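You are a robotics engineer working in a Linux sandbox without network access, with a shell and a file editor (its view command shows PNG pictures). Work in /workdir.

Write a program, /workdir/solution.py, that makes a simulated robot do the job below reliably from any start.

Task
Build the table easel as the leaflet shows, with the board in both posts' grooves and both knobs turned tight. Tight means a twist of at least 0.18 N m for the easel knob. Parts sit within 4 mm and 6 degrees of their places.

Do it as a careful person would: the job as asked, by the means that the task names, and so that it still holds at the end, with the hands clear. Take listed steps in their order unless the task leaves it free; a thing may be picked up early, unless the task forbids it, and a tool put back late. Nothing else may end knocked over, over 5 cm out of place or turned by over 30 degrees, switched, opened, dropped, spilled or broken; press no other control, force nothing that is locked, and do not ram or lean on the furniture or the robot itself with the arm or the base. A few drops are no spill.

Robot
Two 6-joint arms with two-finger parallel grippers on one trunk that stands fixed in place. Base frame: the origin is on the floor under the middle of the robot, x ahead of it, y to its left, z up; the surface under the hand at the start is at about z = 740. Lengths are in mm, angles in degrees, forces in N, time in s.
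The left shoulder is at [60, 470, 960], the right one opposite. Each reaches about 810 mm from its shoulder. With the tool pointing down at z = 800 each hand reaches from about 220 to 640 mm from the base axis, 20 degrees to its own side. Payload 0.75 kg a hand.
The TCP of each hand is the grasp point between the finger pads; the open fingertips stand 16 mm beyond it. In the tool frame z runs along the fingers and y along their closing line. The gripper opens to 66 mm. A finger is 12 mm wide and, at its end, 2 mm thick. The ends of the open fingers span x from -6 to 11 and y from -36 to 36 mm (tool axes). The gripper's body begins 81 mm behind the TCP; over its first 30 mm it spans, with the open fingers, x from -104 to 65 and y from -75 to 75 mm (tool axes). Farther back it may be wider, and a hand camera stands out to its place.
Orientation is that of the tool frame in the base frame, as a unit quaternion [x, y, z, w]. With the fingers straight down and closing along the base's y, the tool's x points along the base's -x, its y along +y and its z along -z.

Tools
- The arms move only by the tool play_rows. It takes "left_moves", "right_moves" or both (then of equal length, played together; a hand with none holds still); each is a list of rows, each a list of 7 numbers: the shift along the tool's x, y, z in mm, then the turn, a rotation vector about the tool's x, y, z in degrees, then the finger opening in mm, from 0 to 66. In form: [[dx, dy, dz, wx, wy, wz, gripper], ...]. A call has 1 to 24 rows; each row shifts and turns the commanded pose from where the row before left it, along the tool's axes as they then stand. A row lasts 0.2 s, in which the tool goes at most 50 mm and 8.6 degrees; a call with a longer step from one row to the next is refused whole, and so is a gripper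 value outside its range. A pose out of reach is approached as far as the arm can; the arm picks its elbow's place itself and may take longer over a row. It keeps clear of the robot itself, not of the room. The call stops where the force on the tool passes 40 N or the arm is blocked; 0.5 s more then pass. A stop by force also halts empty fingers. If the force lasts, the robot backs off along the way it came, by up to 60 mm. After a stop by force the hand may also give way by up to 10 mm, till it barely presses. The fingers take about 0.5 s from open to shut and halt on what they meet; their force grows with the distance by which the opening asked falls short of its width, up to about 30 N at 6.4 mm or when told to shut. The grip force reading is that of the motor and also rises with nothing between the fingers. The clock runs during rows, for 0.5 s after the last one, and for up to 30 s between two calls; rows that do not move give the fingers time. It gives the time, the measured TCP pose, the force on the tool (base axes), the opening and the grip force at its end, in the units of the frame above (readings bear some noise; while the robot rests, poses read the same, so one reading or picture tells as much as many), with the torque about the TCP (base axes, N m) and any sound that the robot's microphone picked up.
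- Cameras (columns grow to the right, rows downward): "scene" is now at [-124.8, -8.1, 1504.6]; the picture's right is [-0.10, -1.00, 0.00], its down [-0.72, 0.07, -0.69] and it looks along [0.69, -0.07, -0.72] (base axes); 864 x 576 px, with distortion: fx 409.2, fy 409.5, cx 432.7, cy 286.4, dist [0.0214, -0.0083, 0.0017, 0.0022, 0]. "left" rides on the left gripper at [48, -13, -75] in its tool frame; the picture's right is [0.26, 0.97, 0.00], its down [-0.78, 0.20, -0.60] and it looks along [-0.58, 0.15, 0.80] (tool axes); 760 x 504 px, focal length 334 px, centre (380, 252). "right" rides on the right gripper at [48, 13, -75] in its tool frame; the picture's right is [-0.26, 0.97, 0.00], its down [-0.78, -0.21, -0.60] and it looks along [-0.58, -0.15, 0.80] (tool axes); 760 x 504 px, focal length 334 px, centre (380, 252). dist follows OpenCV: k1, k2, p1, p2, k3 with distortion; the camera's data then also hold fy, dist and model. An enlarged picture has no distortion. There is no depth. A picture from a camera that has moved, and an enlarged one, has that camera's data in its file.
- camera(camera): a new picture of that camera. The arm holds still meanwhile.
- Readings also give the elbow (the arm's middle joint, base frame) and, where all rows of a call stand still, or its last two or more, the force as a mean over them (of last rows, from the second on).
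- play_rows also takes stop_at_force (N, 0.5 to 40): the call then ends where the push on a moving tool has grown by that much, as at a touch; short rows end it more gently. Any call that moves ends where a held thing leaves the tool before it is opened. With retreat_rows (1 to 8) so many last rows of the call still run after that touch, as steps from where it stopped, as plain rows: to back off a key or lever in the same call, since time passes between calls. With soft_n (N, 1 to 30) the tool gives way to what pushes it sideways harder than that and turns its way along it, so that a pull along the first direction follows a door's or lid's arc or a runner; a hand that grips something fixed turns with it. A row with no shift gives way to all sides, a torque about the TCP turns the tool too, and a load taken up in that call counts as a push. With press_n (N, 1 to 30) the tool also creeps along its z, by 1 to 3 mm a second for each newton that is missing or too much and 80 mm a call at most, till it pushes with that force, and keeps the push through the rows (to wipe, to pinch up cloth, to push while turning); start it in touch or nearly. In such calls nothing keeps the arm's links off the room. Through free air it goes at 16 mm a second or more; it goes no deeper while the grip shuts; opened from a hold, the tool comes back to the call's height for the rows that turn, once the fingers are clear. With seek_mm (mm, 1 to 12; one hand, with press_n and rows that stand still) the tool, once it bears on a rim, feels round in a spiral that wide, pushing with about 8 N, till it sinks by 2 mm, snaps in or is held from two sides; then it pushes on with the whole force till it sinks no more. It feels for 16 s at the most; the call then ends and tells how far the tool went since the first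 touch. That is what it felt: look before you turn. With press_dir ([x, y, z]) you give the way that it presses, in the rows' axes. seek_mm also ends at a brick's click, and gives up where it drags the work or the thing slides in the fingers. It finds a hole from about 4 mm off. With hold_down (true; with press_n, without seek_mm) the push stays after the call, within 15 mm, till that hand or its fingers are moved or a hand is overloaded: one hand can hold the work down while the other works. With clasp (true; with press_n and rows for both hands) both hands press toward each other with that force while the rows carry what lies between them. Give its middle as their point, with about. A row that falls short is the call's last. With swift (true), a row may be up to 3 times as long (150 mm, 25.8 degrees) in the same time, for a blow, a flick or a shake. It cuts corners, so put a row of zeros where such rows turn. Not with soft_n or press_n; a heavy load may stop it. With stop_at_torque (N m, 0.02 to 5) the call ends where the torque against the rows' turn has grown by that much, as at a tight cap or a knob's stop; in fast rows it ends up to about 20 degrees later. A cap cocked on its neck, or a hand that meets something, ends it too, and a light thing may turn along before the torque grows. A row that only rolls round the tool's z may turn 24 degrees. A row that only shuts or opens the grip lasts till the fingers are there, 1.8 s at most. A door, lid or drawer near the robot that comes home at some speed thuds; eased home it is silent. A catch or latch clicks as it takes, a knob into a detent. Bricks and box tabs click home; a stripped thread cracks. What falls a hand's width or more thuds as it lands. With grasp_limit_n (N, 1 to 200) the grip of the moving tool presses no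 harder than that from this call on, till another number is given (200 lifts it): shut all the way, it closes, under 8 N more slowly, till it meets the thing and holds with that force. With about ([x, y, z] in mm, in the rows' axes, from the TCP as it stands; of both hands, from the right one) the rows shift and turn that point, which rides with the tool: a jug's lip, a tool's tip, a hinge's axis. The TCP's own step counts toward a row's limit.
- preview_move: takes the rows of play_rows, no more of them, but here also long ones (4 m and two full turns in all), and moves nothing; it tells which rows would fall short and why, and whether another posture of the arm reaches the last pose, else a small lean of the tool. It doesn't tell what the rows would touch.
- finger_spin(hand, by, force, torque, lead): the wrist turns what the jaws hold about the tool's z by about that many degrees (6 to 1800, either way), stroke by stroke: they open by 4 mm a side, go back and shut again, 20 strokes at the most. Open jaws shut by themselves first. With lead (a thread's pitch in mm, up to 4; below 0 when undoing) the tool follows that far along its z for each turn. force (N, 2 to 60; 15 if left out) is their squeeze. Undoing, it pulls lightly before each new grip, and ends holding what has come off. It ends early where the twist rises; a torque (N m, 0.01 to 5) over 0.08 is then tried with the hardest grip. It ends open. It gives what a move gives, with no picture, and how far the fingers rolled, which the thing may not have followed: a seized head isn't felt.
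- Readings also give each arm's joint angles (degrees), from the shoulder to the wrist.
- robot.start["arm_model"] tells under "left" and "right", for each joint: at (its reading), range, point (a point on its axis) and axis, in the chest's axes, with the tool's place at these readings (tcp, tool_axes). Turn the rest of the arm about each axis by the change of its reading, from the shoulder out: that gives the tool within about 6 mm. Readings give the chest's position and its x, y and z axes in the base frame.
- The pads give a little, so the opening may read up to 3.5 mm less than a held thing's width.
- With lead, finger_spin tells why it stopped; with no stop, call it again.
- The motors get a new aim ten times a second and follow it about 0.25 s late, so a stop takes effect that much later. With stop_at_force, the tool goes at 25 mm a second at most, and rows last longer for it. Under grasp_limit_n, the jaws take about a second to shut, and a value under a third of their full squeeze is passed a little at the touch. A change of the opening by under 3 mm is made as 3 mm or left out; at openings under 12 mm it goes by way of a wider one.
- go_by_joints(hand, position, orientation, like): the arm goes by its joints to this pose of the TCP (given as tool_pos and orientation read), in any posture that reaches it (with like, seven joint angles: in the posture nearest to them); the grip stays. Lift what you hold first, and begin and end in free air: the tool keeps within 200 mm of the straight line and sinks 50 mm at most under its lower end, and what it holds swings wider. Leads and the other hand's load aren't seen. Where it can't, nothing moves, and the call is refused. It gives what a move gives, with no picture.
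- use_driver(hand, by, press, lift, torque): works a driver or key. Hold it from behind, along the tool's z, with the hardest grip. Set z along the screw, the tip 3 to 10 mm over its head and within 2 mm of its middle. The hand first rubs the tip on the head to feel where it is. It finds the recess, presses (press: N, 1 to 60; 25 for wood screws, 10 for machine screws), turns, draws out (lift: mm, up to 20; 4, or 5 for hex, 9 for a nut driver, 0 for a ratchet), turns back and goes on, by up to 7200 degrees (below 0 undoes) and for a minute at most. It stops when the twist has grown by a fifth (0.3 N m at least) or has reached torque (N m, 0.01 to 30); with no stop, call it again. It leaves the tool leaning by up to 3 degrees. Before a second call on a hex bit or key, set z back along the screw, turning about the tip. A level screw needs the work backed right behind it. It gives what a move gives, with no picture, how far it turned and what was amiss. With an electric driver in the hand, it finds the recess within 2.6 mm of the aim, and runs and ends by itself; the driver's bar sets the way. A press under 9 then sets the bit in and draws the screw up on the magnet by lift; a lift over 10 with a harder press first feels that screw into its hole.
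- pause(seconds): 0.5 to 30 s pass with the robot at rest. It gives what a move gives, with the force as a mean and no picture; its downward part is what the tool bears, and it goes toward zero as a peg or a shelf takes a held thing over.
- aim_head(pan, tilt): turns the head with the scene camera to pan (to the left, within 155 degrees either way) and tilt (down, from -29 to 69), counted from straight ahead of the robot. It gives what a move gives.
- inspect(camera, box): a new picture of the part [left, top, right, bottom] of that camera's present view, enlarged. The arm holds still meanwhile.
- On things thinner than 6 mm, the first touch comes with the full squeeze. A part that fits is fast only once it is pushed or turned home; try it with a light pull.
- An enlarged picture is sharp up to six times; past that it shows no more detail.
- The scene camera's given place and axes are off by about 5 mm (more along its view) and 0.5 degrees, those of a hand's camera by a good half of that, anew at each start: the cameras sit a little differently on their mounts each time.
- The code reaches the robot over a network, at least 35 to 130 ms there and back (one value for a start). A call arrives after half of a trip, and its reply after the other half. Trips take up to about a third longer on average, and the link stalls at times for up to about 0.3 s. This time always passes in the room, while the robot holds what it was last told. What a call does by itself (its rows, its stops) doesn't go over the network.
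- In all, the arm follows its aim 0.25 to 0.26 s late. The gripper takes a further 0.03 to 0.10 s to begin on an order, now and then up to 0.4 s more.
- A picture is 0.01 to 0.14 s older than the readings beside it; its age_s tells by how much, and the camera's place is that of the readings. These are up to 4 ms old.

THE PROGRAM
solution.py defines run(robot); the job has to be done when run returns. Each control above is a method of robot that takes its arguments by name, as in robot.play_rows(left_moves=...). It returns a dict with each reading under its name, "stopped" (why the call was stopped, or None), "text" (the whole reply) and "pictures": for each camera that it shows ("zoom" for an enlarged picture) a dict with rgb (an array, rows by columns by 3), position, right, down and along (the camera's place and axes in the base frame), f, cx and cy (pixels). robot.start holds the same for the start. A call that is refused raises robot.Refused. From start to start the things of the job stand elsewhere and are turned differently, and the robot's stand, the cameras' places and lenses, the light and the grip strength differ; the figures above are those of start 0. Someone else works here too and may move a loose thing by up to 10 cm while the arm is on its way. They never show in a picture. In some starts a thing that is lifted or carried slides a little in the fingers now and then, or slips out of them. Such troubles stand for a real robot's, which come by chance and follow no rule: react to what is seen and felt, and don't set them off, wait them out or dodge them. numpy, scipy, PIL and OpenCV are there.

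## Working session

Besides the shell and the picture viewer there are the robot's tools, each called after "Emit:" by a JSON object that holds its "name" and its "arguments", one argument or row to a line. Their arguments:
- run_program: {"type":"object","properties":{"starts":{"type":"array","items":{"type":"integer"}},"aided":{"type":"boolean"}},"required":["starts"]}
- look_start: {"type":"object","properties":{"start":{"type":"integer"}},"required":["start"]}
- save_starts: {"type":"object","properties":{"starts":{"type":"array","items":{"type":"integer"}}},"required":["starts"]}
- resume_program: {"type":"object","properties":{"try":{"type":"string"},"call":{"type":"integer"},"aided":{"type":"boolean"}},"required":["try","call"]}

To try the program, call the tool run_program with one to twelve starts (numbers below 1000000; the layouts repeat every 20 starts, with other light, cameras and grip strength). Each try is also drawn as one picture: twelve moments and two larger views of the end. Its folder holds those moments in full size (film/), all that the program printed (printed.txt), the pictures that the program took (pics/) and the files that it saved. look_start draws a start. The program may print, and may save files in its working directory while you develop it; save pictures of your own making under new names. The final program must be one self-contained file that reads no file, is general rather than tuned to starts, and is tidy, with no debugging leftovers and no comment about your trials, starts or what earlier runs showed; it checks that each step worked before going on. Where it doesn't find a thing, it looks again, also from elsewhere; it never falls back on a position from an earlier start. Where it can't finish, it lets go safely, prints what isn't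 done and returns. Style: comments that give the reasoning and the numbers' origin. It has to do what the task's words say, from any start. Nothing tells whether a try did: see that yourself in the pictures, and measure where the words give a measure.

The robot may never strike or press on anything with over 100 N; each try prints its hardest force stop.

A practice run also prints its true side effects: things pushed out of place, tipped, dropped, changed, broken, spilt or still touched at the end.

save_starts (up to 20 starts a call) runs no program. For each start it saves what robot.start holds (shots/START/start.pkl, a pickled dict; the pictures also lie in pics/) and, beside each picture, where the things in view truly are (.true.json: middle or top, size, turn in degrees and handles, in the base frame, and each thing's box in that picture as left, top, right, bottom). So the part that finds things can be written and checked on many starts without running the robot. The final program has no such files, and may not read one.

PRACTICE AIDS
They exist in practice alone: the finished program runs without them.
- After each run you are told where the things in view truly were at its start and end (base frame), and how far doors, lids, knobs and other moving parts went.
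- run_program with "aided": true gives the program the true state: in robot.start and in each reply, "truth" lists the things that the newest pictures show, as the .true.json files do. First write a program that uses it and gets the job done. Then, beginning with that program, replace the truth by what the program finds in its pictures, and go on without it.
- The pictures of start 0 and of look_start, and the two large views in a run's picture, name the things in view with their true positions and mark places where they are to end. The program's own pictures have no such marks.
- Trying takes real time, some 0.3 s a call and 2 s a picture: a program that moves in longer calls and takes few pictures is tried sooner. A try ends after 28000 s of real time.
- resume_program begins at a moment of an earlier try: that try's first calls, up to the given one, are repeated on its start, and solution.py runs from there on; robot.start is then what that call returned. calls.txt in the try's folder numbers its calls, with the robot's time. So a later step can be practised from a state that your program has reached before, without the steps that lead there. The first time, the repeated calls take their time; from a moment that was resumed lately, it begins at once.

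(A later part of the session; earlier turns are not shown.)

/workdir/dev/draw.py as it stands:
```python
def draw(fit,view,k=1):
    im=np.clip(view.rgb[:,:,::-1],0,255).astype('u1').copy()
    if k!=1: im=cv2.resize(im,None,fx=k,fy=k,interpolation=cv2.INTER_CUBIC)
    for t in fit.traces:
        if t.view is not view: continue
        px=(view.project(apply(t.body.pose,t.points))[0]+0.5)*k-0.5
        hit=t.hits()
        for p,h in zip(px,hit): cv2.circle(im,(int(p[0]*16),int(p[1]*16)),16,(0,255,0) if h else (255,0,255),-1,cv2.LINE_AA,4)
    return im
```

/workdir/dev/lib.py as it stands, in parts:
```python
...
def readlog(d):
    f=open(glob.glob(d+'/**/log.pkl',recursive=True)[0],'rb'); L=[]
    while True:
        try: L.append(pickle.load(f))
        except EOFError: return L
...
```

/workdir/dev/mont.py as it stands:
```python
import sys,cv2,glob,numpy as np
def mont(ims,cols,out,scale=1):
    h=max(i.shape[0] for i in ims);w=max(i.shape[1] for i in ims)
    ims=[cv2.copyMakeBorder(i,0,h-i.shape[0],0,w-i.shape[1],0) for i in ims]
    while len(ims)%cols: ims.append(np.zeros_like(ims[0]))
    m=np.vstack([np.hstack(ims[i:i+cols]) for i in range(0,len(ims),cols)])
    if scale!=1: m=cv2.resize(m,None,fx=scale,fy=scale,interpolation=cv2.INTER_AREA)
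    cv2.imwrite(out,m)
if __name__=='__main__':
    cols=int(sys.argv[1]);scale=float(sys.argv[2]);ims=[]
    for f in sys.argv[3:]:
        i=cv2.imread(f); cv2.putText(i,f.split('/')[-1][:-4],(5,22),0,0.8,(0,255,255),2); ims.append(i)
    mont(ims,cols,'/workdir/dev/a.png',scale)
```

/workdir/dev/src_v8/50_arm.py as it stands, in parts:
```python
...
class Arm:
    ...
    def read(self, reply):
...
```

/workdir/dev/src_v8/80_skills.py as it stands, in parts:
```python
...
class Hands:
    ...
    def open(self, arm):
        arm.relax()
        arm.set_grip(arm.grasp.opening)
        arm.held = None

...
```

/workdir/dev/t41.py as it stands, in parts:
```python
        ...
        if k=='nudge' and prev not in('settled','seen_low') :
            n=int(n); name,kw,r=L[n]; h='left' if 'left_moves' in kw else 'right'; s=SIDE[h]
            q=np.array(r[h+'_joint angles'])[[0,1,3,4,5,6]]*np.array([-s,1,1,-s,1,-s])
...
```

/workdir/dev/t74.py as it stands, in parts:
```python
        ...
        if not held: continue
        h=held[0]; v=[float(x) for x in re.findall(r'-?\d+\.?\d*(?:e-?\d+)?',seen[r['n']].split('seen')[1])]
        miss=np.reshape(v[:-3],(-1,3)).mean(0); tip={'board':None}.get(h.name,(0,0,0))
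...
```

```bash
cd /workdir; awk -F'[][]' '$2>=800 && $2<=835' runs/029_start334/notes.txt | cut -c1-200; cat > dev/t80.py <<'E'
exec(open('/workdir/dev/lib.py').read())
L=readlog('runs/'+sys.argv[1]); h=sys.argv[4]
for i in range(int(sys.argv[2]),int(sys.argv[3])):
    n,k,r=L[i]
    if n in('camera','inspect'): continue
    mv=np.array(k.get(h+'_moves',np.zeros((1,7))))
    print(i,n,len(mv),mv[:,:6].sum(0).round(1),r[h+'_tool_pos'],r[h+'_wrist_force'],r[h+'_joint angles'],[l for l in r['text'].split('\n') if ':' not in l][:3])
E
python3 dev/t80.py 029_start334 800 835 left | cut -c1-330
```

```text
[800]       fit   | [-0.21 -0.16 -0.13  0.01  0.04  0.03] | 0.98 0.98
[800] lifted 43.3 [ 0.98  0.01 -0.44  0.17 -0.1   0.04]
[807]       fit  finger 0.55 | [ 0.95  0.68  0.19  0.18 -0.17 -0.17] | 0.94 1.00
[807]    seen [ 1.22  0.32 37.29] [-0.2   1.03 -0.01]
[810]       fit  finger 0.55 | [ 0.22  0.19  0.08  0.03  0.01 -0.01] | 0.98 0.90
[810]    seen [ 0.7  -1.74 29.15] [-0.33 -0.04 -0.  ]
[811]       nudge [0.   0.38 0.12 0.   0.   0.  ] miss [ 0.04 -0.23  0.83 -0.02 -0.44  0.06]
[812]       nudge [ 0.    0.   -0.36  0.    0.    0.  ] miss [-0.02  0.01 -0.1  -0.23  0.14  0.06]
[813]       nudge [0.07 0.   0.   0.   0.   0.  ] miss [ 0.04 -0.02  0.11  0.04  0.23 -0.1 ]
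[814]       nudge [-0.06  0.18 -0.41  0.    0.    0.  ] miss [-0.01  0.58 -0.21  0.12 -0.25  0.14]
[815]       nudge [ 0.   -0.71  0.5   0.    0.    0.  ] miss [-0.05  0.1   0.3  -0.04  0.1  -0.04]
[816]       nudge [ 0.    0.   -0.44  0.    0.    0.  ] miss [-0.01  0.   -0.79 -0.01  0.38 -0.05]
[816]    settled [ 0.42 -2.74 28.4 ]
[817]       nudge [0.   0.89 0.   0.   0.   0.  ] miss [-0.02 -0.66  0.88 -0.01 -0.13 -0.  ]
[817]    pushed 0 [-1.22  1.86 21.28]
[818]    pressed [-0.57 -0.54 21.02]
[821]       fit  finger 0.64 | [ 0.13  0.36 -0.15  0.03 -0.03 -0.01] | 0.98 0.87
[821]    seen [-1.01 -2.3  30.33] [ 0.06  0.57 -0.  ]
[824]       fit  finger 0.55 | [ 0.05  0.01 -0.15 -0.01 -0.01 -0.02] | 0.98 0.87
[824]    seen [-0.49 -0.51 27.82] [ 0.13  0.27 -0.  ]
[825]       nudge [ 0.06  0.42 -0.2   0.    0.    0.  ] miss [ 0.03 -0.14 -0.79 -0.01  0.06  0.19]
[826]       nudge [0.   0.17 0.72 0.   0.   0.  ] miss [-0.01  0.28 -0.7   0.1   0.13 -0.14]
[827]       nudge [-0.05 -0.19  0.57  0.    0.    0.  ] miss [-0.    0.15 -0.09 -0.05 -0.48  0.09]
[828]       nudge [ 0.05 -0.43  0.63  0.    0.   -0.27] miss [-0.03  0.14 -0.23 -0.1   0.14  0.  ]
[829]       nudge [0.06 0.   0.   0.   0.   0.  ] miss [ 0.07  0.01 -0.07  0.02 -0.1   0.2 ]
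[830]       nudge [-0.08 -0.13  0.23  0.    0.    0.  ] miss [ 0.07 -0.21  0.17  0.26 -0.1  -0.09]
[830]    settled [ 1.68  0.23 26.15]
[831]       nudge [-0.16  0.93 -0.47  0.    0.   -0.36] miss [-0.02  0.03 -0.45 -0.04  0.1  -0.02]
[831]    pushed 1 [ 0.18 -1.96 21.13]
[832]    pressed [-1.11 -2.09 20.34]
[834]       fit  finger 0.60 | [ 0.22  0.07 -0.04  0.   -0.04 -0.01] | 0.97 0.88
[834]    seen [-0.99 -2.09 20.21] [ 0.48  0.72 -0.  ]
[835]       nudge [ 0.26 -0.6   2.36  0.   -2.16 -0.57] miss [-0.2   0.02 -0.93  0.23  0.98  0.21]
[835]    urged [-0.45 -1.22 18.96]
801 go_by_joints 1 [0. 0. 0. 0. 0. 0.] [359.5, 310.5, 894.3] [-0.6, 0.4, -5.4] [26.7, 17.1, 0.0, 102.3, 2.3, 80.4, 2.0] []
802 go_by_joints 1 [0. 0. 0. 0. 0. 0.] [212.1, 122.5, 1141.7] [0.5, 0.1, -4.8] [76.2, 2.1, 0.0, 73.9, -19.2, 99.8, -102.2] []
803 go_by_joints 1 [0. 0. 0. 0. 0. 0.] [261.5, -77.5, 901.3] [-4.5, 16.8, -2.1] [76.1, 49.0, 0.0, 45.2, -19.0, 81.6, -102.7] []
805 go_by_joints 1 [0. 0. 0. 0. 0. 0.] [285.4, -75.9, 829.7] [0.5, -1.4, 2.4] [73.8, 54.2, 0.0, 49.2, -19.8, 72.4, -100.9] []
808 play_rows 8 [-1.1  4.6 -2.4 -1.   1.4 -0.2] [284.0, -77.8, 821.2] [2.2, -8.6, -0.7] [74.4, 54.9, 0.0, 49.8, -21.2, 71.1, -99.6] []
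811 play_rows 7 [-1.6 -1.1  3.5  0.3 -0.1  0.1] [283.3, -74.6, 814.6] [1.7, -5.6, -2.3] [74.4, 55.0, 0.0, 50.8, -21.2, 70.7, -99.5] []
812 play_rows 7 [-1.1 -1.6  1.6  0.3 -0.1  0.1] [282.9, -76.4, 816.7] [3.5, -11.6, -0.9] [74.4, 55.0, 0.0, 50.3, -21.0, 70.8, -99.6] []
813 play_rows 5 [ 0.7 -0.3  0.3  0.   0.  -0.1] [283.8, -74.7, 816.3] [0.7, -0.6, 0.3] [74.2, 55.0, 0.0, 50.4, -21.0, 71.0, -99.5] []
814 play_rows 7 [ 0.9  1.8 -1.9 -0.4  0.1 -0.1] [283.9, -76.7, 812.0] [4.9, -17.3, -2.3] [74.3, 55.8, 0.0, 49.8, -21.1, 70.8, -99.6] []
815 play_rows 7 [ 0.1 -0.9 -0.9  0.1 -0.   0. ] [282.7, -74.5, 814.0] [-0.4, 4.9, -2.2] [74.4, 55.2, 0.0, 50.6, -21.1, 70.9, -99.6] []
816 play_rows 7 [ 0.6  0.9 -1.  -0.2  0.1 -0.1] [283.9, -78.7, 820.5] [3.0, -10.7, 0.2] [74.4, 55.2, 0.0, 49.3, -21.0, 71.2, -99.6] []
817 play_rows 9 [-4.1 -2.3  8.9  0.9 -0.3  0.3] [282.5, -74.8, 813.5] [-4.2, 14.9, 1.2] [74.4, 55.4, 0.0, 50.2, -21.1, 71.1, -99.6] []
818 play_rows 12 [-2.6  0.6  2.4 -0.  -0.3  0.2] [283.1, -76.9, 813.2] [0.9, -3.2, 1.7] [74.4, 55.6, 0.0, 49.8, -21.1, 70.9, -99.6] []
819 play_rows 8 [  7.7   2.9 -17.   -1.    0.4  -0.2] [282.7, -78.9, 822.7] [0.5, -6.9, -2.4] [74.4, 55.3, 0.0, 48.6, -20.7, 72.2, -100.4] []
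822 play_rows 5 [-0.8 -0.5  2.8 -0.2  0.4  0.1] [283.1, -76.9, 820.3] [-1.3, 6.5, -2.5] [74.5, 55.1, 0.0, 49.6, -21.2, 71.5, -99.6] []
825 play_rows 7 [ 0.1  1.5  2.9 -0.1  0.  -0.1] [284.9, -80.1, 822.7] [-3.6, 10.3, -0.2] [74.4, 55.3, 0.0, 48.7, -21.2, 71.6, -99.7] []
826 play_rows 9 [-0.5 -0.5  0.8  0.1 -0.   0. ] [284.7, -78.5, 818.1] [-0.7, 3.7, -1.1] [74.4, 55.7, 0.0, 48.7, -21.3, 71.7, -99.7] []
827 play_rows 7 [-0.4  0.2 -0.2 -0.   0.   0. ] [283.7, -78.4, 816.0] [-3.0, 9.5, -2.2] [74.4, 55.7, 0.0, 49.1, -21.3, 71.2, -99.7] []
828 play_rows 7 [ 0.  -1.9 -0.2  0.2 -0.1 -0.2] [283.2, -76.8, 816.7] [-2.3, 7.8, -2.2] [74.4, 55.4, 0.0, 49.5, -21.2, 71.4, -99.5] []
829 play_rows 5 [ 0.3 -0.2  0.1  0.   0.  -0. ] [284.7, -76.9, 817.0] [-1.4, 1.5, -1.6] [74.3, 55.4, 0.0, 49.5, -21.2, 71.3, -99.6] []
830 play_rows 5 [-0.1  0.1 -0.3 -0.   0.   0. ] [285.2, -76.1, 818.6] [-3.4, 11.2, -0.8] [74.3, 55.1, 0.0, 49.8, -21.4, 71.2, -99.6] []
831 play_rows 8 [-3.3  0.1  5.3  0.4 -0.1  0. ] [283.8, -78.3, 813.6] [-1.9, 8.5, -0.9] [74.5, 56.1, 0.0, 49.0, -21.4, 71.3, -99.2] []
832 play_rows 12 [-2.9  0.3  6.   0.4 -0.3  0. ] [282.8, -78.7, 812.9] [-3.6, 17.2, 1.2] [74.5, 56.6, 0.0, 47.9, -21.0, 72.1, -99.4] []
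```

```bash
cd /workdir; cat src/50_arm.py src/40_kinematics.py; sed -n 275,332p src/70_plan.py
```

```text
# ---------------------------------------------------------------------------
# An arm: where it truly is, and how to bring it somewhere in spite of sag and friction.
# ---------------------------------------------------------------------------

class Trouble(Exception):
    """A step went wrong; the hands can be freed and the step tried anew."""


class Arm:
    """`q` holds the joint readings, `tool` is the body at the tool's true pose.

    The two differ by `errors`: six joint offsets, the shift and turn of the shoulder, a shift of the TCP,
    and a leftover that holds only near the present posture. Each look improves them (a Kalman filter)."""
    # The readings are said to be some mm and 2 to 6 degrees off; nearly all of that sits in the wrist.
    SPREAD = np.r_[0.8, 0.8, 0.8, 3, 3, 3, 9, 6, 4, 0.4, 0.4, 0.5, 1, 1, 1, 0.7, 0.7, 0.7, 0.18, 0.18, 0.18]
    # Link masses (kg) at their centres, for arms of this build: (joint before the link, mass, centre).
    MASSES = ((1, 0.8, (30, 0, 200)), (2, 0.32, (110, 0, 0)), (3, 0.4, (270, 0, 0)), (4, 0.12, (30, 0, 0)),
              (5, 0.65, (110, 0, 15)))
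    SOFTNESS = np.array([0.7, 0.14, 0.15, 0.7, 0.45, 0])     # degrees that a joint gives for each N m
    FRICTION = np.array([0.26, 0.72, 0.48, 0.16, 0.1, 0.3])  # degrees by which a moving joint trails its aim
    SCATTER = np.array([0.04, 0.05, 0.05, 0.2, 0.15, 0.25])  # degrees by which it misses even so
    LEARNING = np.array([0.4, 0.4, 0.35, 0.12, 0.12, 0.12])  # the wrist's misses are mostly chance

    def __init__(self, robot, hand):
        self.robot, self.hand, self.side = robot, hand, SIDE[hand]
        self.mirror = np.array([-self.side, 1, 1, -self.side, 1, -self.side])
        self.errors, self.covariance = np.zeros(len(self.SPREAD)), np.diag(self.SPREAD ** 2)
        self.trails = np.array([-self.FRICTION, self.FRICTION])      # going down and going up
        self.tool = Body("tool", palm_shape(self.side))
        self.camera = Body("camera", parent=self.tool)
        self.fingers = [Body("finger", finger_shape(s), parent=self.tool) for s in (-1, 1)]
        self.limbs = [Body("upper arm", UPPER_ARM_SHAPE), Body("forearm", FOREARM_SHAPE)]
        self.bodies = [self.tool, *self.fingers, *self.limbs]
        self.q = self.aim = None
        self.held = self.grasp = self.origin = self.lifted = None     # a part, how and from where it was taken
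        self.read(robot.start)
        self.grip = self.opening

    # -- where it is

    def read(self, reply):
        self.opening = reply[self.hand + "_grip_width"]
        for finger, s in zip(self.fingers, (-1, 1)):
            finger.local = shift(0, s * self.opening / 2, 0)
        # Joints and pose are both rounded; together they give the joints more finely.
        joints = np.array(reply[self.hand + "_joint angles"])[[0, 1, 3, 4, 5, 6]] * self.mirror
        reading = pose(Rotation.from_quat(reply[self.hand + "_orientation"]).as_matrix(), reply[self.hand + "_tool_pos"])
        system = np.r_[jacobian(self.side, joints), 0.7 * np.eye(6)]
        miss = np.r_[difference(reading, forward(self.side, joints)), np.zeros(6)]
        q = joints + np.linalg.lstsq(system, miss, rcond=None)[0]
        if self.q is not None:
            kept = np.ones(len(self.SPREAD))
            kept[-6:] = np.exp(-np.abs(q - self.q).max() / 40)       # the leftover fades over some 40 degrees
            self.errors = self.errors * kept
            self.covariance = self.covariance * np.outer(kept, kept) + np.diag((1 - kept ** 2) * self.SPREAD ** 2)
        self.q = q
        self.update_bodies()

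    def update_bodies(self):
        self.tool.local = self.model(self.q)
        for limb, where in zip(self.limbs, self.limb_poses(self.q)):
            limb.local = where

    def model(self, q, errors=None):
        e = self.errors if errors is None else errors
        tool = twist(e[6:12], shoulder(self.side)) @ forward(self.side, q + e[:6]) @ shift(*e[12:15])
        return twist(e[15:], tool[:3, 3]) @ tool

    def limb_poses(self, q):
        frames = links(self.side, q + self.errors[:6])
        return frames[1], frames[3]

    def postures(self, tool, margin=0.0):
        """The joint readings at which the tool truly has this pose."""
        e = self.errors
        plain = inverse(twist(e[6:12], shoulder(self.side))) @ twist(-e[15:], tool[:3, 3]) @ tool @ shift(*-e[12:15])
        found = [q - e[:6] for q in postures(self.side, plain)]
        return [q for q in found if np.all((q > JOINT_LOW + margin) & (q < JOINT_HIGH - margin))]

    def posture(self, tool, near, margin=0.0):
        """The same, in the posture that `near` has, or None."""
        q = min(self.postures(tool, margin), key=lambda q: np.abs(q - near).sum(), default=None)
        return q if q is not None and np.abs(q - near).max() < 70 else None

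    def before_look(self):
        self.covariance[-6:, -6:] += 0.06 * np.diag(self.SPREAD[-6:] ** 2)
        self.gradient = np.array([difference(self.model(self.q, self.errors + step), self.tool.local) / 0.01
                                  for step in 0.01 * np.eye(len(self.errors))]).T
        self.tool.doubt = self.gradient @ self.covariance @ self.gradient.T

    def learn(self, fit):
        gain = self.covariance @ self.gradient.T @ np.linalg.inv(self.tool.doubt)
        self.errors = self.errors + gain @ fit.moved(self.tool)
        self.covariance = self.covariance - gain @ (self.tool.doubt - fit.doubt(self.tool)) @ gain.T
        self.errors[15:] += difference(self.tool.local, self.model(self.q))      # what the linear step missed
        self.update_bodies()

    # -- how it moves

    def sag(self, q):
        frames = links(self.side, q)
        torque = np.zeros(6)
        for j, (f, axis) in enumerate(zip(frames, JOINT_AXES)):
            for k, mass, centre in self.MASSES:
                if k >= j:
                    torque[j] += np.cross(apply(frames[k], centre) - f[:3, 3], -9.81e-3 * mass * Z) @ f[:3, :3] @ axis
        return self.SOFTNESS * torque

    def aim_for(self, q, going=0.0):
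        """The aim that brings the joints to q as they go this way, or that keeps them there."""
        share = np.clip(going / 0.06, -0.5, 0.5) + 0.5
        return q - self.sag(q) + share * self.trails[1] + (1 - share) * self.trails[0]

    def speeds(self, q, point):
        """The shift of a point of the tool for a degree of each joint."""
        speeds = jacobian(self.side, q + self.errors[:6])
        return speeds[:3] + np.cross(np.radians(speeds[3:].T), self.model(q)[:3, :3] @ point).T

    def lead(self, q, force, point=PINCH):
        """How far the aims must lie beyond q for a point of the tool to push with this force."""
        return self.SOFTNESS * np.degrees(force @ self.speeds(q, point)) / 1000

    def aims_along(self, path):
        """Each joint's aim leads it by its friction."""
        going = np.diff(path, axis=0)
        return [self.aim_for(q, way) for q, way in zip(path, [going[0], *going])]

    def jump(self, q, halvings=3):
        """Goes by the joints. The robot refuses wide swings, so those are made in halves."""
        aim = self.aim_for(q, q - self.q)
        tool = forward(self.side, aim)
        try:
            reply = self.robot.go_by_joints(hand=self.hand, position=tool[:3, 3].tolist(),
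                                            orientation=Rotation.from_matrix(tool[:3, :3]).as_quat().tolist(),
                                            like=np.insert(q * self.mirror, 2, 0).tolist())
        except self.robot.Refused as refusal:
            if not halvings:
                raise Trouble(f"the {self.hand} arm can't go there: {refusal}")
            self.jump((self.q + q) / 2, halvings - 1)
            return self.jump(q, halvings - 1)
        self.aim = aim
        self.take(reply)

    def take(self, reply):
        self.read(reply)
        if reply["stopped"]:
            self.aim = None
            raise Trouble(f"the {self.hand} arm was stopped: {reply['stopped']}")

    def rows(self, aims):
        """Rows are steps from the commanded pose, which is unknown after a stop till a jump sets it anew."""
        if self.aim is None:
            self.jump(self.q)
        tools = [forward(self.side, aim) for aim in (self.aim, *aims)]
        self.aim = aims[-1]
        steps = [inverse(a) @ b for a, b in zip(tools, tools[1:])]
        return [[*step[:3, 3].tolist(), *rotvec(step).tolist(), float(self.grip)] for step in steps]

    def play(self, aims):
        rows = self.rows(aims)
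        for start in range(0, len(rows), 24):
            try:
                self.take(self.robot.play_rows(**{self.hand + "_moves": rows[start:start + 24]}))
            except self.robot.Refused as refusal:
                self.aim = None
                raise Trouble(f"the {self.hand} arm can't move so: {refusal}")

    def trace(self, tools, near, margin=1.0):
        """The postures, one following from the other, for a run of poses; None if one is out of reach."""
        path = [near]
        for tool in tools:
            path.append(self.posture(tool, path[-1], margin))
            if path[-1] is None:
                return None
        return path[1:]

    def move(self, *tools, point=(0, 0, 0), pace=6.0, free=True):
        """Takes the tool's `point` in straight lines through its places in `tools`, by `pace` mm a row.
        At the end the aims fall back, so that the joints rest unstrained and don't creep."""
        steps = [self.tool.pose]
        for tool in tools:
            distance, angle = gap(tool, steps[-1], point)
            count = int(max(distance / pace, 3 * angle / pace)) + 1
            steps += [blend(steps[-1], tool, k / count, point) for k in range(1, count + 1)]
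        path = self.trace(steps, self.q)
        if path is None:
            raise Trouble(f"the {self.hand} arm doesn't reach along its way")
        aims = self.aims_along(path)
        self.play(aims[len(path) == 2:] + [aims[-1]] * 2 + [self.aim_for(path[-1])] * 2)
        if free:
            self.learn_friction(path[-1], path[-1] - path[-2])

    def learn_friction(self, wanted, going):
        """Only a move in free air tells how large the friction is."""
        miss = np.clip(wanted - self.q, -0.5, 0.5) * self.LEARNING * (np.abs(going) > 0.03)
        self.trails += miss * np.where([going < 0, going > 0], 1.0, 0.3)
        half = np.clip((self.trails[1] - self.trails[0]) / 2, 0.5 * self.FRICTION, 1.8 * self.FRICTION)
        self.trails = self.trails.mean(0) + np.array([-half, half])

    def nudge(self, tool, points, free=True):
        """A move of a few mm that brings the tool's `points` to their places in `tool`. Each joint that moves
        adds its own scatter, so only those are used that do more good than harm; the others keep their aims."""
        here, speeds = self.tool.pose, jacobian(self.side, self.q + self.errors[:6])
        weights = np.array([1, 1, 0.5]) / np.sqrt(len(points))      # height matters less; a degree counts as 0.7 mm
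        system = np.vstack([(speeds[:3].T + np.cross(np.radians(speeds[3:].T), here[:3, :3] @ p)).T * weights[:, None]
                            for p in points] + [0.7 * speeds[3:]])
        miss = np.r_[((apply(tool, points) - apply(here, points)) * weights).ravel(), 0.7 * difference(tool, here)[3:]]
        choices = []
        for used in np.array(list(itertools.product((0, 1), repeat=6)))[1:]:
            step = np.linalg.lstsq(system * used, miss, rcond=None)[0] * used
            choices.append((np.sum((system @ step - miss) ** 2) + np.sum((system * used * self.SCATTER) ** 2), step))
        step = min(choices, key=lambda choice: choice[0])[1]
        path = np.linspace(self.q, self.q + step, int(np.linalg.norm(miss) / 1.5) + 2)
        aims = self.aims_along(path)[len(path) == 2:]
        aims += [aims[-1]] * 2 + [self.aim_for(path[-1])] * 2
        self.play([aim if self.aim is None else np.where(step == 0, self.aim, aim) for aim in aims])
        note("      nudge", step, "miss", self.q - path[-1])
        if free:
            self.learn_friction(path[-1], step)

    def settle(self, tool, points, tolerance, tries):
        for _ in range(tries):
            miss = (apply(tool, points) - apply(self.tool.pose, points)) * (1, 1, 0.5)
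            if np.linalg.norm(miss, axis=1).max() < tolerance and gap(tool, self.tool.pose)[1] < 1.2:
                return
            self.nudge(tool, points)

    def press(self, point, forces, shake):
        """Pushes straight down at a point of the tool, row by row with these forces. Aiming lower instead would
        push sideways too, as the joints differ in softness. Waist and wrist shake the point by `shake` mm."""
        speeds = self.speeds(self.q, point)
        going = np.zeros(6)
        going[1:3] = np.linalg.lstsq(speeds[:, 1:3], -Z, rcond=None)[0]
        swing = (self.FRICTION + np.minimum(shake / np.linalg.norm(speeds, axis=0), shake)) * (1, 0, 0, 1, 1, 1) * (shake > 0)
        periods = np.array([7, 1, 1, 9, 11, 5])
        aims = [self.aim_for(self.q, going) + self.lead(self.q, -force * Z, point) + swing * np.sin(2 * np.pi * k / periods)
                for k, force in enumerate(forces)]
        self.play(aims + [self.aim_for(self.q, going) + self.lead(self.q, -forces[-1] * Z, point)] * 2)

    def roll(self, angle, push=0.0):
        """Turns the last joint alone while the hand pushes down with `push` N. Gives the twist in N m that
        the joint's motor then holds, its own friction included."""
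        if self.aim is None:
            self.jump(self.q)
        start = self.aim_for(self.q) + self.lead(self.q, -push * Z)
        start[5] = self.aim[5]
        count = int(abs(angle) / 18) + 1
        rows = self.rows([start]) + [[0, 0, 0, 0, 0, angle / count, float(self.grip)]] * count
        self.aim = start + (0, 0, 0, 0, 0, angle)
        reply = self.robot.play_rows(**{self.hand + "_moves": rows})
        self.take(reply)
        return -np.dot(reply[self.hand + "_moment"], forward(self.side, self.q)[:3, 2])

    def relax(self):
        """Takes the strain out of the joints where they stand."""
        rest = self.aim_for(self.q)
        self.play(np.linspace(rest if self.aim is None else self.aim, rest, 5)[1:])

    def set_grip(self, opening, force=200):
        self.grip = opening
        still = [0, 0, 0, 0, 0, 0, float(opening)]
        self.take(self.robot.play_rows(**{self.hand + "_moves": [still] * 3}, grasp_limit_n=force))

# ---------------------------------------------------------------------------
# The arms' kinematics. Link lengths and ranges are those of robot.start["arm_model"].
# Joints: waist, shoulder, elbow, forearm roll, wrist pitch, wrist roll. The left arm's
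# readings mirror the right one's; here both are counted as the right arm's.
# ---------------------------------------------------------------------------

SIDE = dict(left=1, right=-1)
UPPER_ARM = np.array([59.55, 0, 300])
FOREARM, WRIST_TO_TCP = 300.0, 199.8
JOINT_LOW = np.array([-175, -104, 2, -175, -105, -175])
JOINT_HIGH = np.array([175, 70, 178, 175, 126, 175])
JOINT_AXES = np.array([Z, Y, Y, X, Y, X])
FLANGE = frame(X, -Z, (WRIST_TO_TCP, 0, 0))


def shoulder(side):
    return np.array([60.0, 470.0 * side, 960.0])


def links(side, q):
    """The frames just after each joint, and the tool's."""
    steps = (shift(*shoulder(side)), np.eye(4), shift(*UPPER_ARM) @ turn(Y, -90), np.eye(4), shift(FOREARM), np.eye(4))
    frames, t = [], np.eye(4)
    for step, axis, angle in zip(steps, JOINT_AXES, q):
        t = t @ step @ turn(axis, angle)
        frames.append(t)
    return frames + [t @ FLANGE]


def forward(side, q):
    return links(side, q)[-1]


def jacobian(side, q):
    """The tool's shift and turn, in the room's axes, for a degree of each joint."""
    frames = np.array(links(side, q))
    axes = np.einsum("jab,jb->ja", frames[:6, :3, :3], JOINT_AXES)
    return np.c_[np.radians(np.cross(axes, frames[6, :3, 3] - frames[:6, :3, 3])), axes].T


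def postures(side, tool, margin=0.0):
    """The joint angles, elbow up, that give this pose and keep `margin` degrees from the stops."""
    wrist = apply(tool, [0, 0, -WRIST_TO_TCP]) - shoulder(side)
    out, span, upper = np.hypot(*wrist[:2]), np.linalg.norm(wrist), np.linalg.norm(UPPER_ARM)
    if not 60 < span < upper + FOREARM - 1e-3:
        return []
    rise = np.degrees(np.arctan2(wrist[2], out) + np.arccos((upper ** 2 + span ** 2 - FOREARM ** 2) / (2 * upper * span)))
    bend = np.degrees(np.arccos((span ** 2 - upper ** 2 - FOREARM ** 2) / (2 * upper * FOREARM)))
    crank = np.degrees(np.arctan2(UPPER_ARM[0], UPPER_ARM[2]))
    arm = [heading(wrist), 90 - rise - crank, bend + crank]
    r = (turn(Z, arm[0]) @ turn(Y, arm[1] + arm[2] - 90))[:3, :3].T @ tool[:3, :3] @ FLANGE[:3, :3].T
    found = []
    for s in (1, -1):
        q = np.r_[arm, np.degrees([np.arctan2(s * r[1, 0], -s * r[2, 0]), s * np.arccos(np.clip(r[0, 0], -1, 1)),
                                   np.arctan2(s * r[0, 1], s * r[0, 2])])]
        if np.all((q > JOINT_LOW + margin) & (q < JOINT_HIGH - margin)):
            found.append(q)
    return found


        """Beyond the trays stands the leaflet, 265 mm high; a wall there keeps the hands off it."""
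        far = max((corners(tray)[:, 0].max() for tray in self.room.all("tray")), default=WORK_AREA[1][0] - 150)
        wall = (WALL_SHAPE, shift(far + 15))
        others = [body for other in self.room.arms if other is not arm for body in other.bodies]
        return [wall] + placed(body for body in self.room.things + others + [FURNITURE] if body not in without)

    def ways(self, goals):
        """Ways to a posture for each of some arms, in the order in which they go. One may bar the other's way,
        so both orders are tried; as a rule the hand nearer the robot has to come first and leave last."""
        arms = sorted(goals, key=lambda arm: arm.model(goals[arm])[0, 3] - arm.tool.pose[0, 3])
        for order in itertools.permutations(arms):
            ways = []
            with contextlib.suppress(Trouble):
                for arm in order:
                    ways.append((arm, self.way(arm, goals[arm], [(other, way[-1]) for other, way in ways])))
                return ways
        raise Trouble(f"no free way for the {' and '.join(arm.hand for arm in arms)} arm")

    def way(self, arm, goal, moved=()):
        """Postures through which the arm gets to `goal` by its joints. Where it can't go straight, it is
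        raised at the shoulder or folded at the elbow on the way; failing that, detours are drawn by lot.
        The way keeps 25 mm from everything. Its ends have less, and it leaves them as steeply as it can.
        `moved` lists the other arm and its posture, if that arm goes first."""
        obstacles = self.obstacles(arm, [arm.held, *(body for other, _ in moved for body in other.bodies)])
        for other, q in moved:
            obstacles += hand_at(other, other.model(q), other.opening) + limbs_at(other, q)
        outposts = np.r_[[PINCH], apply(arm.held.local, arm.held.shape.corners) if arm.held else np.zeros((0, 3))]

        def room_at(q):
            tool = arm.model(q)
            load = [(arm.held.shape, tool @ arm.held.local)] if arm.held else []
            return clearance(hand_at(arm, tool, arm.opening) + limbs_at(arm, q) + load, obstacles, 25)

        ends = [(apply(arm.model(q), outposts), room_at(q)) for q in (arm.q, goal)]
        known = {}

        def free(a, b, slack, slope):
            count = int(np.abs(b - a) @ (10, 10, 8, 5, 6, 3) / 22) + 2     # mm that the hand goes for a degree
            for share in sorted(np.arange(1, count + 1) / count, key=lambda s: abs(s - 0.5)):
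                q = a + (b - a) * share
                if q.tobytes() not in known:
                    inside = np.all((q > JOINT_LOW) & (q < JOINT_HIGH))
                    known[q.tobytes()] = room_at(q) if inside else -np.inf, apply(arm.model(q), outposts)
                room, points = known[q.tobytes()]
                if all(room < min(25, at_end - 1.5 + slope * max(0, np.linalg.norm(points - end, axis=1).max() - slack))
                       for end, at_end in ends):
                    return False
            return True

        def escapes(q):
            """Straight up, and straight back along the fingers and then up."""
            tool = arm.model(q)
            runs = [[shift(0, 0, 70) @ tool], [shift(0, 0, 15) @ tool @ shift(0, 0, -60)]]
            return [[]] + [run for run in (arm.trace(run, q) for run in runs) if run]

        lifts = [size * np.array(way) for size in (7, 14, 24, 36) for way in ((0, -1, 0, 0, 1, 0), (0, -1.3, 0.8, 0, 0.5, 0))]
        detours = []
        for out, back in itertools.product(escapes(arm.q), escapes(goal)):
```

```bash
cd /workdir; cat > dev/t81.py <<'E'
exec(open('/workdir/dev/lib.py').read())
import re
rows=[]
for d in sorted(glob.glob('runs/02[6-9]_*')):
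    L=readlog(d); plan=None
    for l in open(d+'/notes.txt'):
        if 'PLAN' in l: plan=l.split('PLAN')[1].split('->')[0].strip(); pn=int(l[1:l.index(']')])
        if 'nudge' in l and plan:
            i=int(l[1:l.index(']')]); n,k,r=L[i]
            h='left' if 'left_moves' in k else 'right'
            if n!='play_rows': continue
            v=[float(x) for x in re.findall(r'-?\d+\.?\d*(?:e-?\d+)?',l.split('nudge')[1])]
            rows.append((d[5:],pn,plan,h,np.array(r[h+'_joint angles'])[[0,1,3,4,5,6]],np.array(v[:6]),np.array(v[6:]),np.array(r[h+'_wrist_force']),np.array(r[h+'_tool_pos']),r[h+'_grip_width']))
pickle.dump(rows,open('dev/nud.pkl','wb'))
from collections import defaultdict
G=defaultdict(list)
for r in rows: G[(r[0],r[1],r[2],r[3],tuple((r[4][:3]/12).round()))].append(r)
out=[]
for k,g in G.items():
    if len(g)>=3:
        out.append((np.sqrt(np.mean([x[6][1]**2+x[6][2]**2 for x in g])),k[:4],len(g),np.mean([x[4] for x in g],0).round(),np.sqrt(np.mean([x[7][0]**2+x[7][1]**2 for x in g])).round(1),np.mean([x[8] for x in g],0).round()))
out.sort(key=lambda o:-o[0])
for o in out[:25]: print('%.2f'%o[0],*o[1:])
print(len(out),np.median([o[0] for o in out]))
for o in out:
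    if o[1][2]=='right cup' : print('   %.2f'%o[0],*o[1:])
E
OMP_NUM_THREADS=1 python3 dev/t81.py
```

```text
1.85 ('029_start334', 787, 'right cup', 'left') 14 [  73.   47.   67.  -21.   54. -119.] 11.2 [282. -67. 813.]
1.28 ('027_start214', 343, 'right post', 'right') 3 [ 65.  26.  83. -17.  73. -18.] 7.5 [307. -72. 914.]
0.98 ('029_start330', 408, 'board', 'left') 3 [ 47.  31.  44.  22.  85. 141.] 13.5 [ 384.    9. 1094.]
0.94 ('027_start237', 302, 'board', 'left') 13 [ 55.  38.  26.  -3. 116.  52.] 13.8 [ 354.   62. 1091.]
0.83 ('029_start333', 799, 'right cup', 'left') 31 [  74.   63.   34.  -15.   78. -102.] 12.9 [ 279. -103.  816.]
0.79 ('028_start313', 1005, 'right cup', 'left') 7 [  74.   63.   34.  -15.   77. -102.] 12.6 [ 278. -103.  814.]
0.75 ('027_start220', 342, 'board', 'left') 3 [ 56.  37.  29.  16.  90. -30.] 19.1 [ 341.  -42. 1110.]
0.71 ('029_start330', 408, 'board', 'left') 7 [ 46.  35.  38.  22.  87. 140.] 8.7 [ 403.    9. 1087.]
0.70 ('028_start313', 184, 'left fork', 'left') 3 [ 28.  61. 101. -52. -98.  29.] 2.6 [424. 105. 834.]
0.70 ('029_start334', 787, 'right cup', 'left') 66 [ 75.  56.  48. -22.  73. -98.] 10.2 [284. -77. 817.]
0.68 ('027_start214', 343, 'right post', 'right') 3 [ 59.  15. 100.  -6.  50. -26.] 5.3 [312. -84. 919.]
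0.68 ('027_start211', 337, 'board', 'left') 4 [ 56.  32.  37.  14.  87. -30.] 17.5 [ 342.  -28. 1110.]
0.63 ('028_start316', 381, 'board', 'left') 6 [ 38.  17.  77.  53.  58. -71.] 6.2 [ 404.   30. 1096.]
0.62 ('027_start214', 826, 'right cup', 'left') 7 [  74.   62.   35.  -19.   79. -103.] 14.5 [290. -91. 817.]
0.61 ('029_start339', 149, 'paper roll', 'right') 7 [ 53.  51.  52.   8.  65. 143.] 9.9 [400.  27. 837.]
0.59 ('027_start237', 302, 'board', 'left') 87 [ 53.  27.  46.   2. 101.  25.] 8.3 [ 355.   71. 1095.]
0.58 ('029_start329', 607, 'right knob', 'right') 3 [50. 30. 62. -5. 90. 50.] 6.7 [ 392. -102.  976.]
0.58 ('027_start232', 786, 'right cup', 'left') 3 [  68.   48.   66.  -26.   51. -122.] 1.5 [351. -58. 819.]
0.57 ('027_start237', 302, 'board', 'left') 18 [ 54.  29.  41.  -1. 106.   8.] 10.2 [ 355.   75. 1094.]
0.56 ('028_start303', 788, 'right cup', 'left') 4 [  75.   57.   46.  -23.   73. -104.] 11.6 [288. -86. 825.]
0.56 ('028_start313', 572, 'board', 'left') 4 [ 53.  31.  41.  21.  85. 146.] 9.1 [ 339.  -24. 1110.]
0.55 ('027_start237', 302, 'board', 'left') 19 [ 54.  32.  37.   1. 106.  83.] 9.1 [ 355.   55. 1092.]
0.54 ('028_start310', 379, 'board', 'left') 12 [ 45.  33.  39.  22.  88. 139.] 12.0 [ 402.   19. 1100.]
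0.54 ('028_start308', 170, 'paper roll', 'right') 6 [ 54.  53.  51.   6.  68. 143.] 14.2 [396.  22. 830.]
0.54 ('028_start315', 305, 'right post', 'right') 3 [ 39.  20. 131. 120.  59.  12.] 3.3 [298. -82. 917.]
404 0.27019357463738003
   1.85 ('029_start334', 787, 'right cup', 'left') 14 [  73.   47.   67.  -21.   54. -119.] 11.2 [282. -67. 813.]
   0.83 ('029_start333', 799, 'right cup', 'left') 31 [  74.   63.   34.  -15.   78. -102.] 12.9 [ 279. -103.  816.]
   0.79 ('028_start313', 1005, 'right cup', 'left') 7 [  74.   63.   34.  -15.   77. -102.] 12.6 [ 278. -103.  814.]
   0.70 ('029_start334', 787, 'right cup', 'left') 66 [ 75.  56.  48. -22.  73. -98.] 10.2 [284. -77. 817.]
   0.62 ('027_start214', 826, 'right cup', 'left') 7 [  74.   62.   35.  -19.   79. -103.] 14.5 [290. -91. 817.]
   0.58 ('027_start232', 786, 'right cup', 'left') 3 [  68.   48.   66.  -26.   51. -122.] 1.5 [351. -58. 819.]
   0.56 ('028_start303', 788, 'right cup', 'left') 4 [  75.   57.   46.  -23.   73. -104.] 11.6 [288. -86. 825.]
   0.48 ('029_start323', 757, 'right cup', 'left') 15 [  75.   57.   47.  -24.   72. -102.] 8.7 [286. -86. 822.]
   0.47 ('029_start326', 761, 'right cup', 'left') 8 [ 73.  49.  61. -21.  65. -98.] 7.1 [289. -57. 821.]
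   0.44 ('027_start206', 953, 'right cup', 'left') 9 [ 74.  49.  62. -23.  65. -96.] 5.6 [282. -54. 820.]
   0.43 ('028_start315', 780, 'right cup', 'left') 8 [  75.   60.   40.  -20.   75. -103.] 6.5 [278. -99. 822.]
   0.39 ('028_start310', 785, 'right cup', 'left') 5 [  68.   50.   60.  -21.   53. -121.] 9.0 [344. -72. 821.]
   0.38 ('029_start339', 746, 'right cup', 'left') 8 [  72.   51.   58.  -17.   67. -105.] 8.3 [288. -60. 818.]
   0.38 ('027_start201', 802, 'right cup', 'left') 9 [  74.   55.   49.  -19.   72. -105.] 10.0 [281. -76. 818.]
   0.37 ('029_start329', 764, 'right cup', 'left') 16 [ 75.  47.  74. -52.  43.  90.] 4.7 [318. -83. 823.]
   0.35 ('027_start219', 707, 'right cup', 'left') 10 [  72.   51.   56.  -18.   67. -104.] 8.1 [294. -61. 819.]
   0.35 ('029_start338', 792, 'right cup', 'left') 12 [  68.   51.   62.  -28.   50. -118.] 6.8 [353. -74. 815.]
   0.33 ('029_start330', 821, 'right cup', 'left') 8 [  68.   50.   62.  -24.   51. -117.] 6.1 [347. -70. 814.]
   0.30 ('028_start307', 739, 'right cup', 'left') 6 [  77.   55.   49.  -18.   66. -122.] 6.9 [ 252. -109.  824.]
   0.27 ('027_start232', 786, 'right cup', 'left') 12 [  68.   46.   68.  -29.   49. -119.] 5.7 [350. -56. 824.]
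   0.25 ('027_start117', 717, 'right cup', 'left') 13 [ 72.  49.  61. -22.  71. -74.] 5.1 [297. -26. 819.]
   0.24 ('029_start321', 812, 'right cup', 'left') 8 [  73.   55.   50.  -18.   72. -106.] 9.7 [285. -69. 814.]
   0.23 ('027_start211', 784, 'right cup', 'left') 16 [ 76.  47.  73. -43.  29.  66.] 4.8 [ 276. -132.  818.]
   0.23 ('029_start336', 939, 'right cup', 'left') 4 [  69.   52.   59.  -26.   53. -118.] 5.8 [349. -79. 814.]
   0.22 ('028_start300', 719, 'right cup', 'left') 3 [ 75.  47.  72. -37.  30.  57.] 7.1 [ 282. -128.  826.]
   0.21 ('028_start304', 725, 'right cup', 'left') 4 [  76.   59.   43.  -24.   73. -100.] 7.1 [286. -91. 817.]
   0.21 ('027_start229', 830, 'right cup', 'left') 8 [ 74.  46.  73. -43.  42.  81.] 5.7 [317. -83. 819.]
   0.21 ('029_start332', 795, 'right cup', 'left') 3 [  68.   48.   67.  -29.   49. -118.] 5.4 [350. -56. 814.]
   0.21 ('027_start222', 764, 'right cup', 'left') 7 [ 72.  43.  80. -39.  26.  54.] 2.1 [305. -92. 815.]
   0.17 ('029_start328', 723, 'right cup', 'left') 4 [ 75.  53.  55. -24.  69. -99.] 10.4 [285. -64. 816.]
   0.15 ('028_start317', 867, 'right cup', 'left') 4 [ 73.  48.  65. -22.  69. -73.] 6.8 [281. -26. 814.]
```

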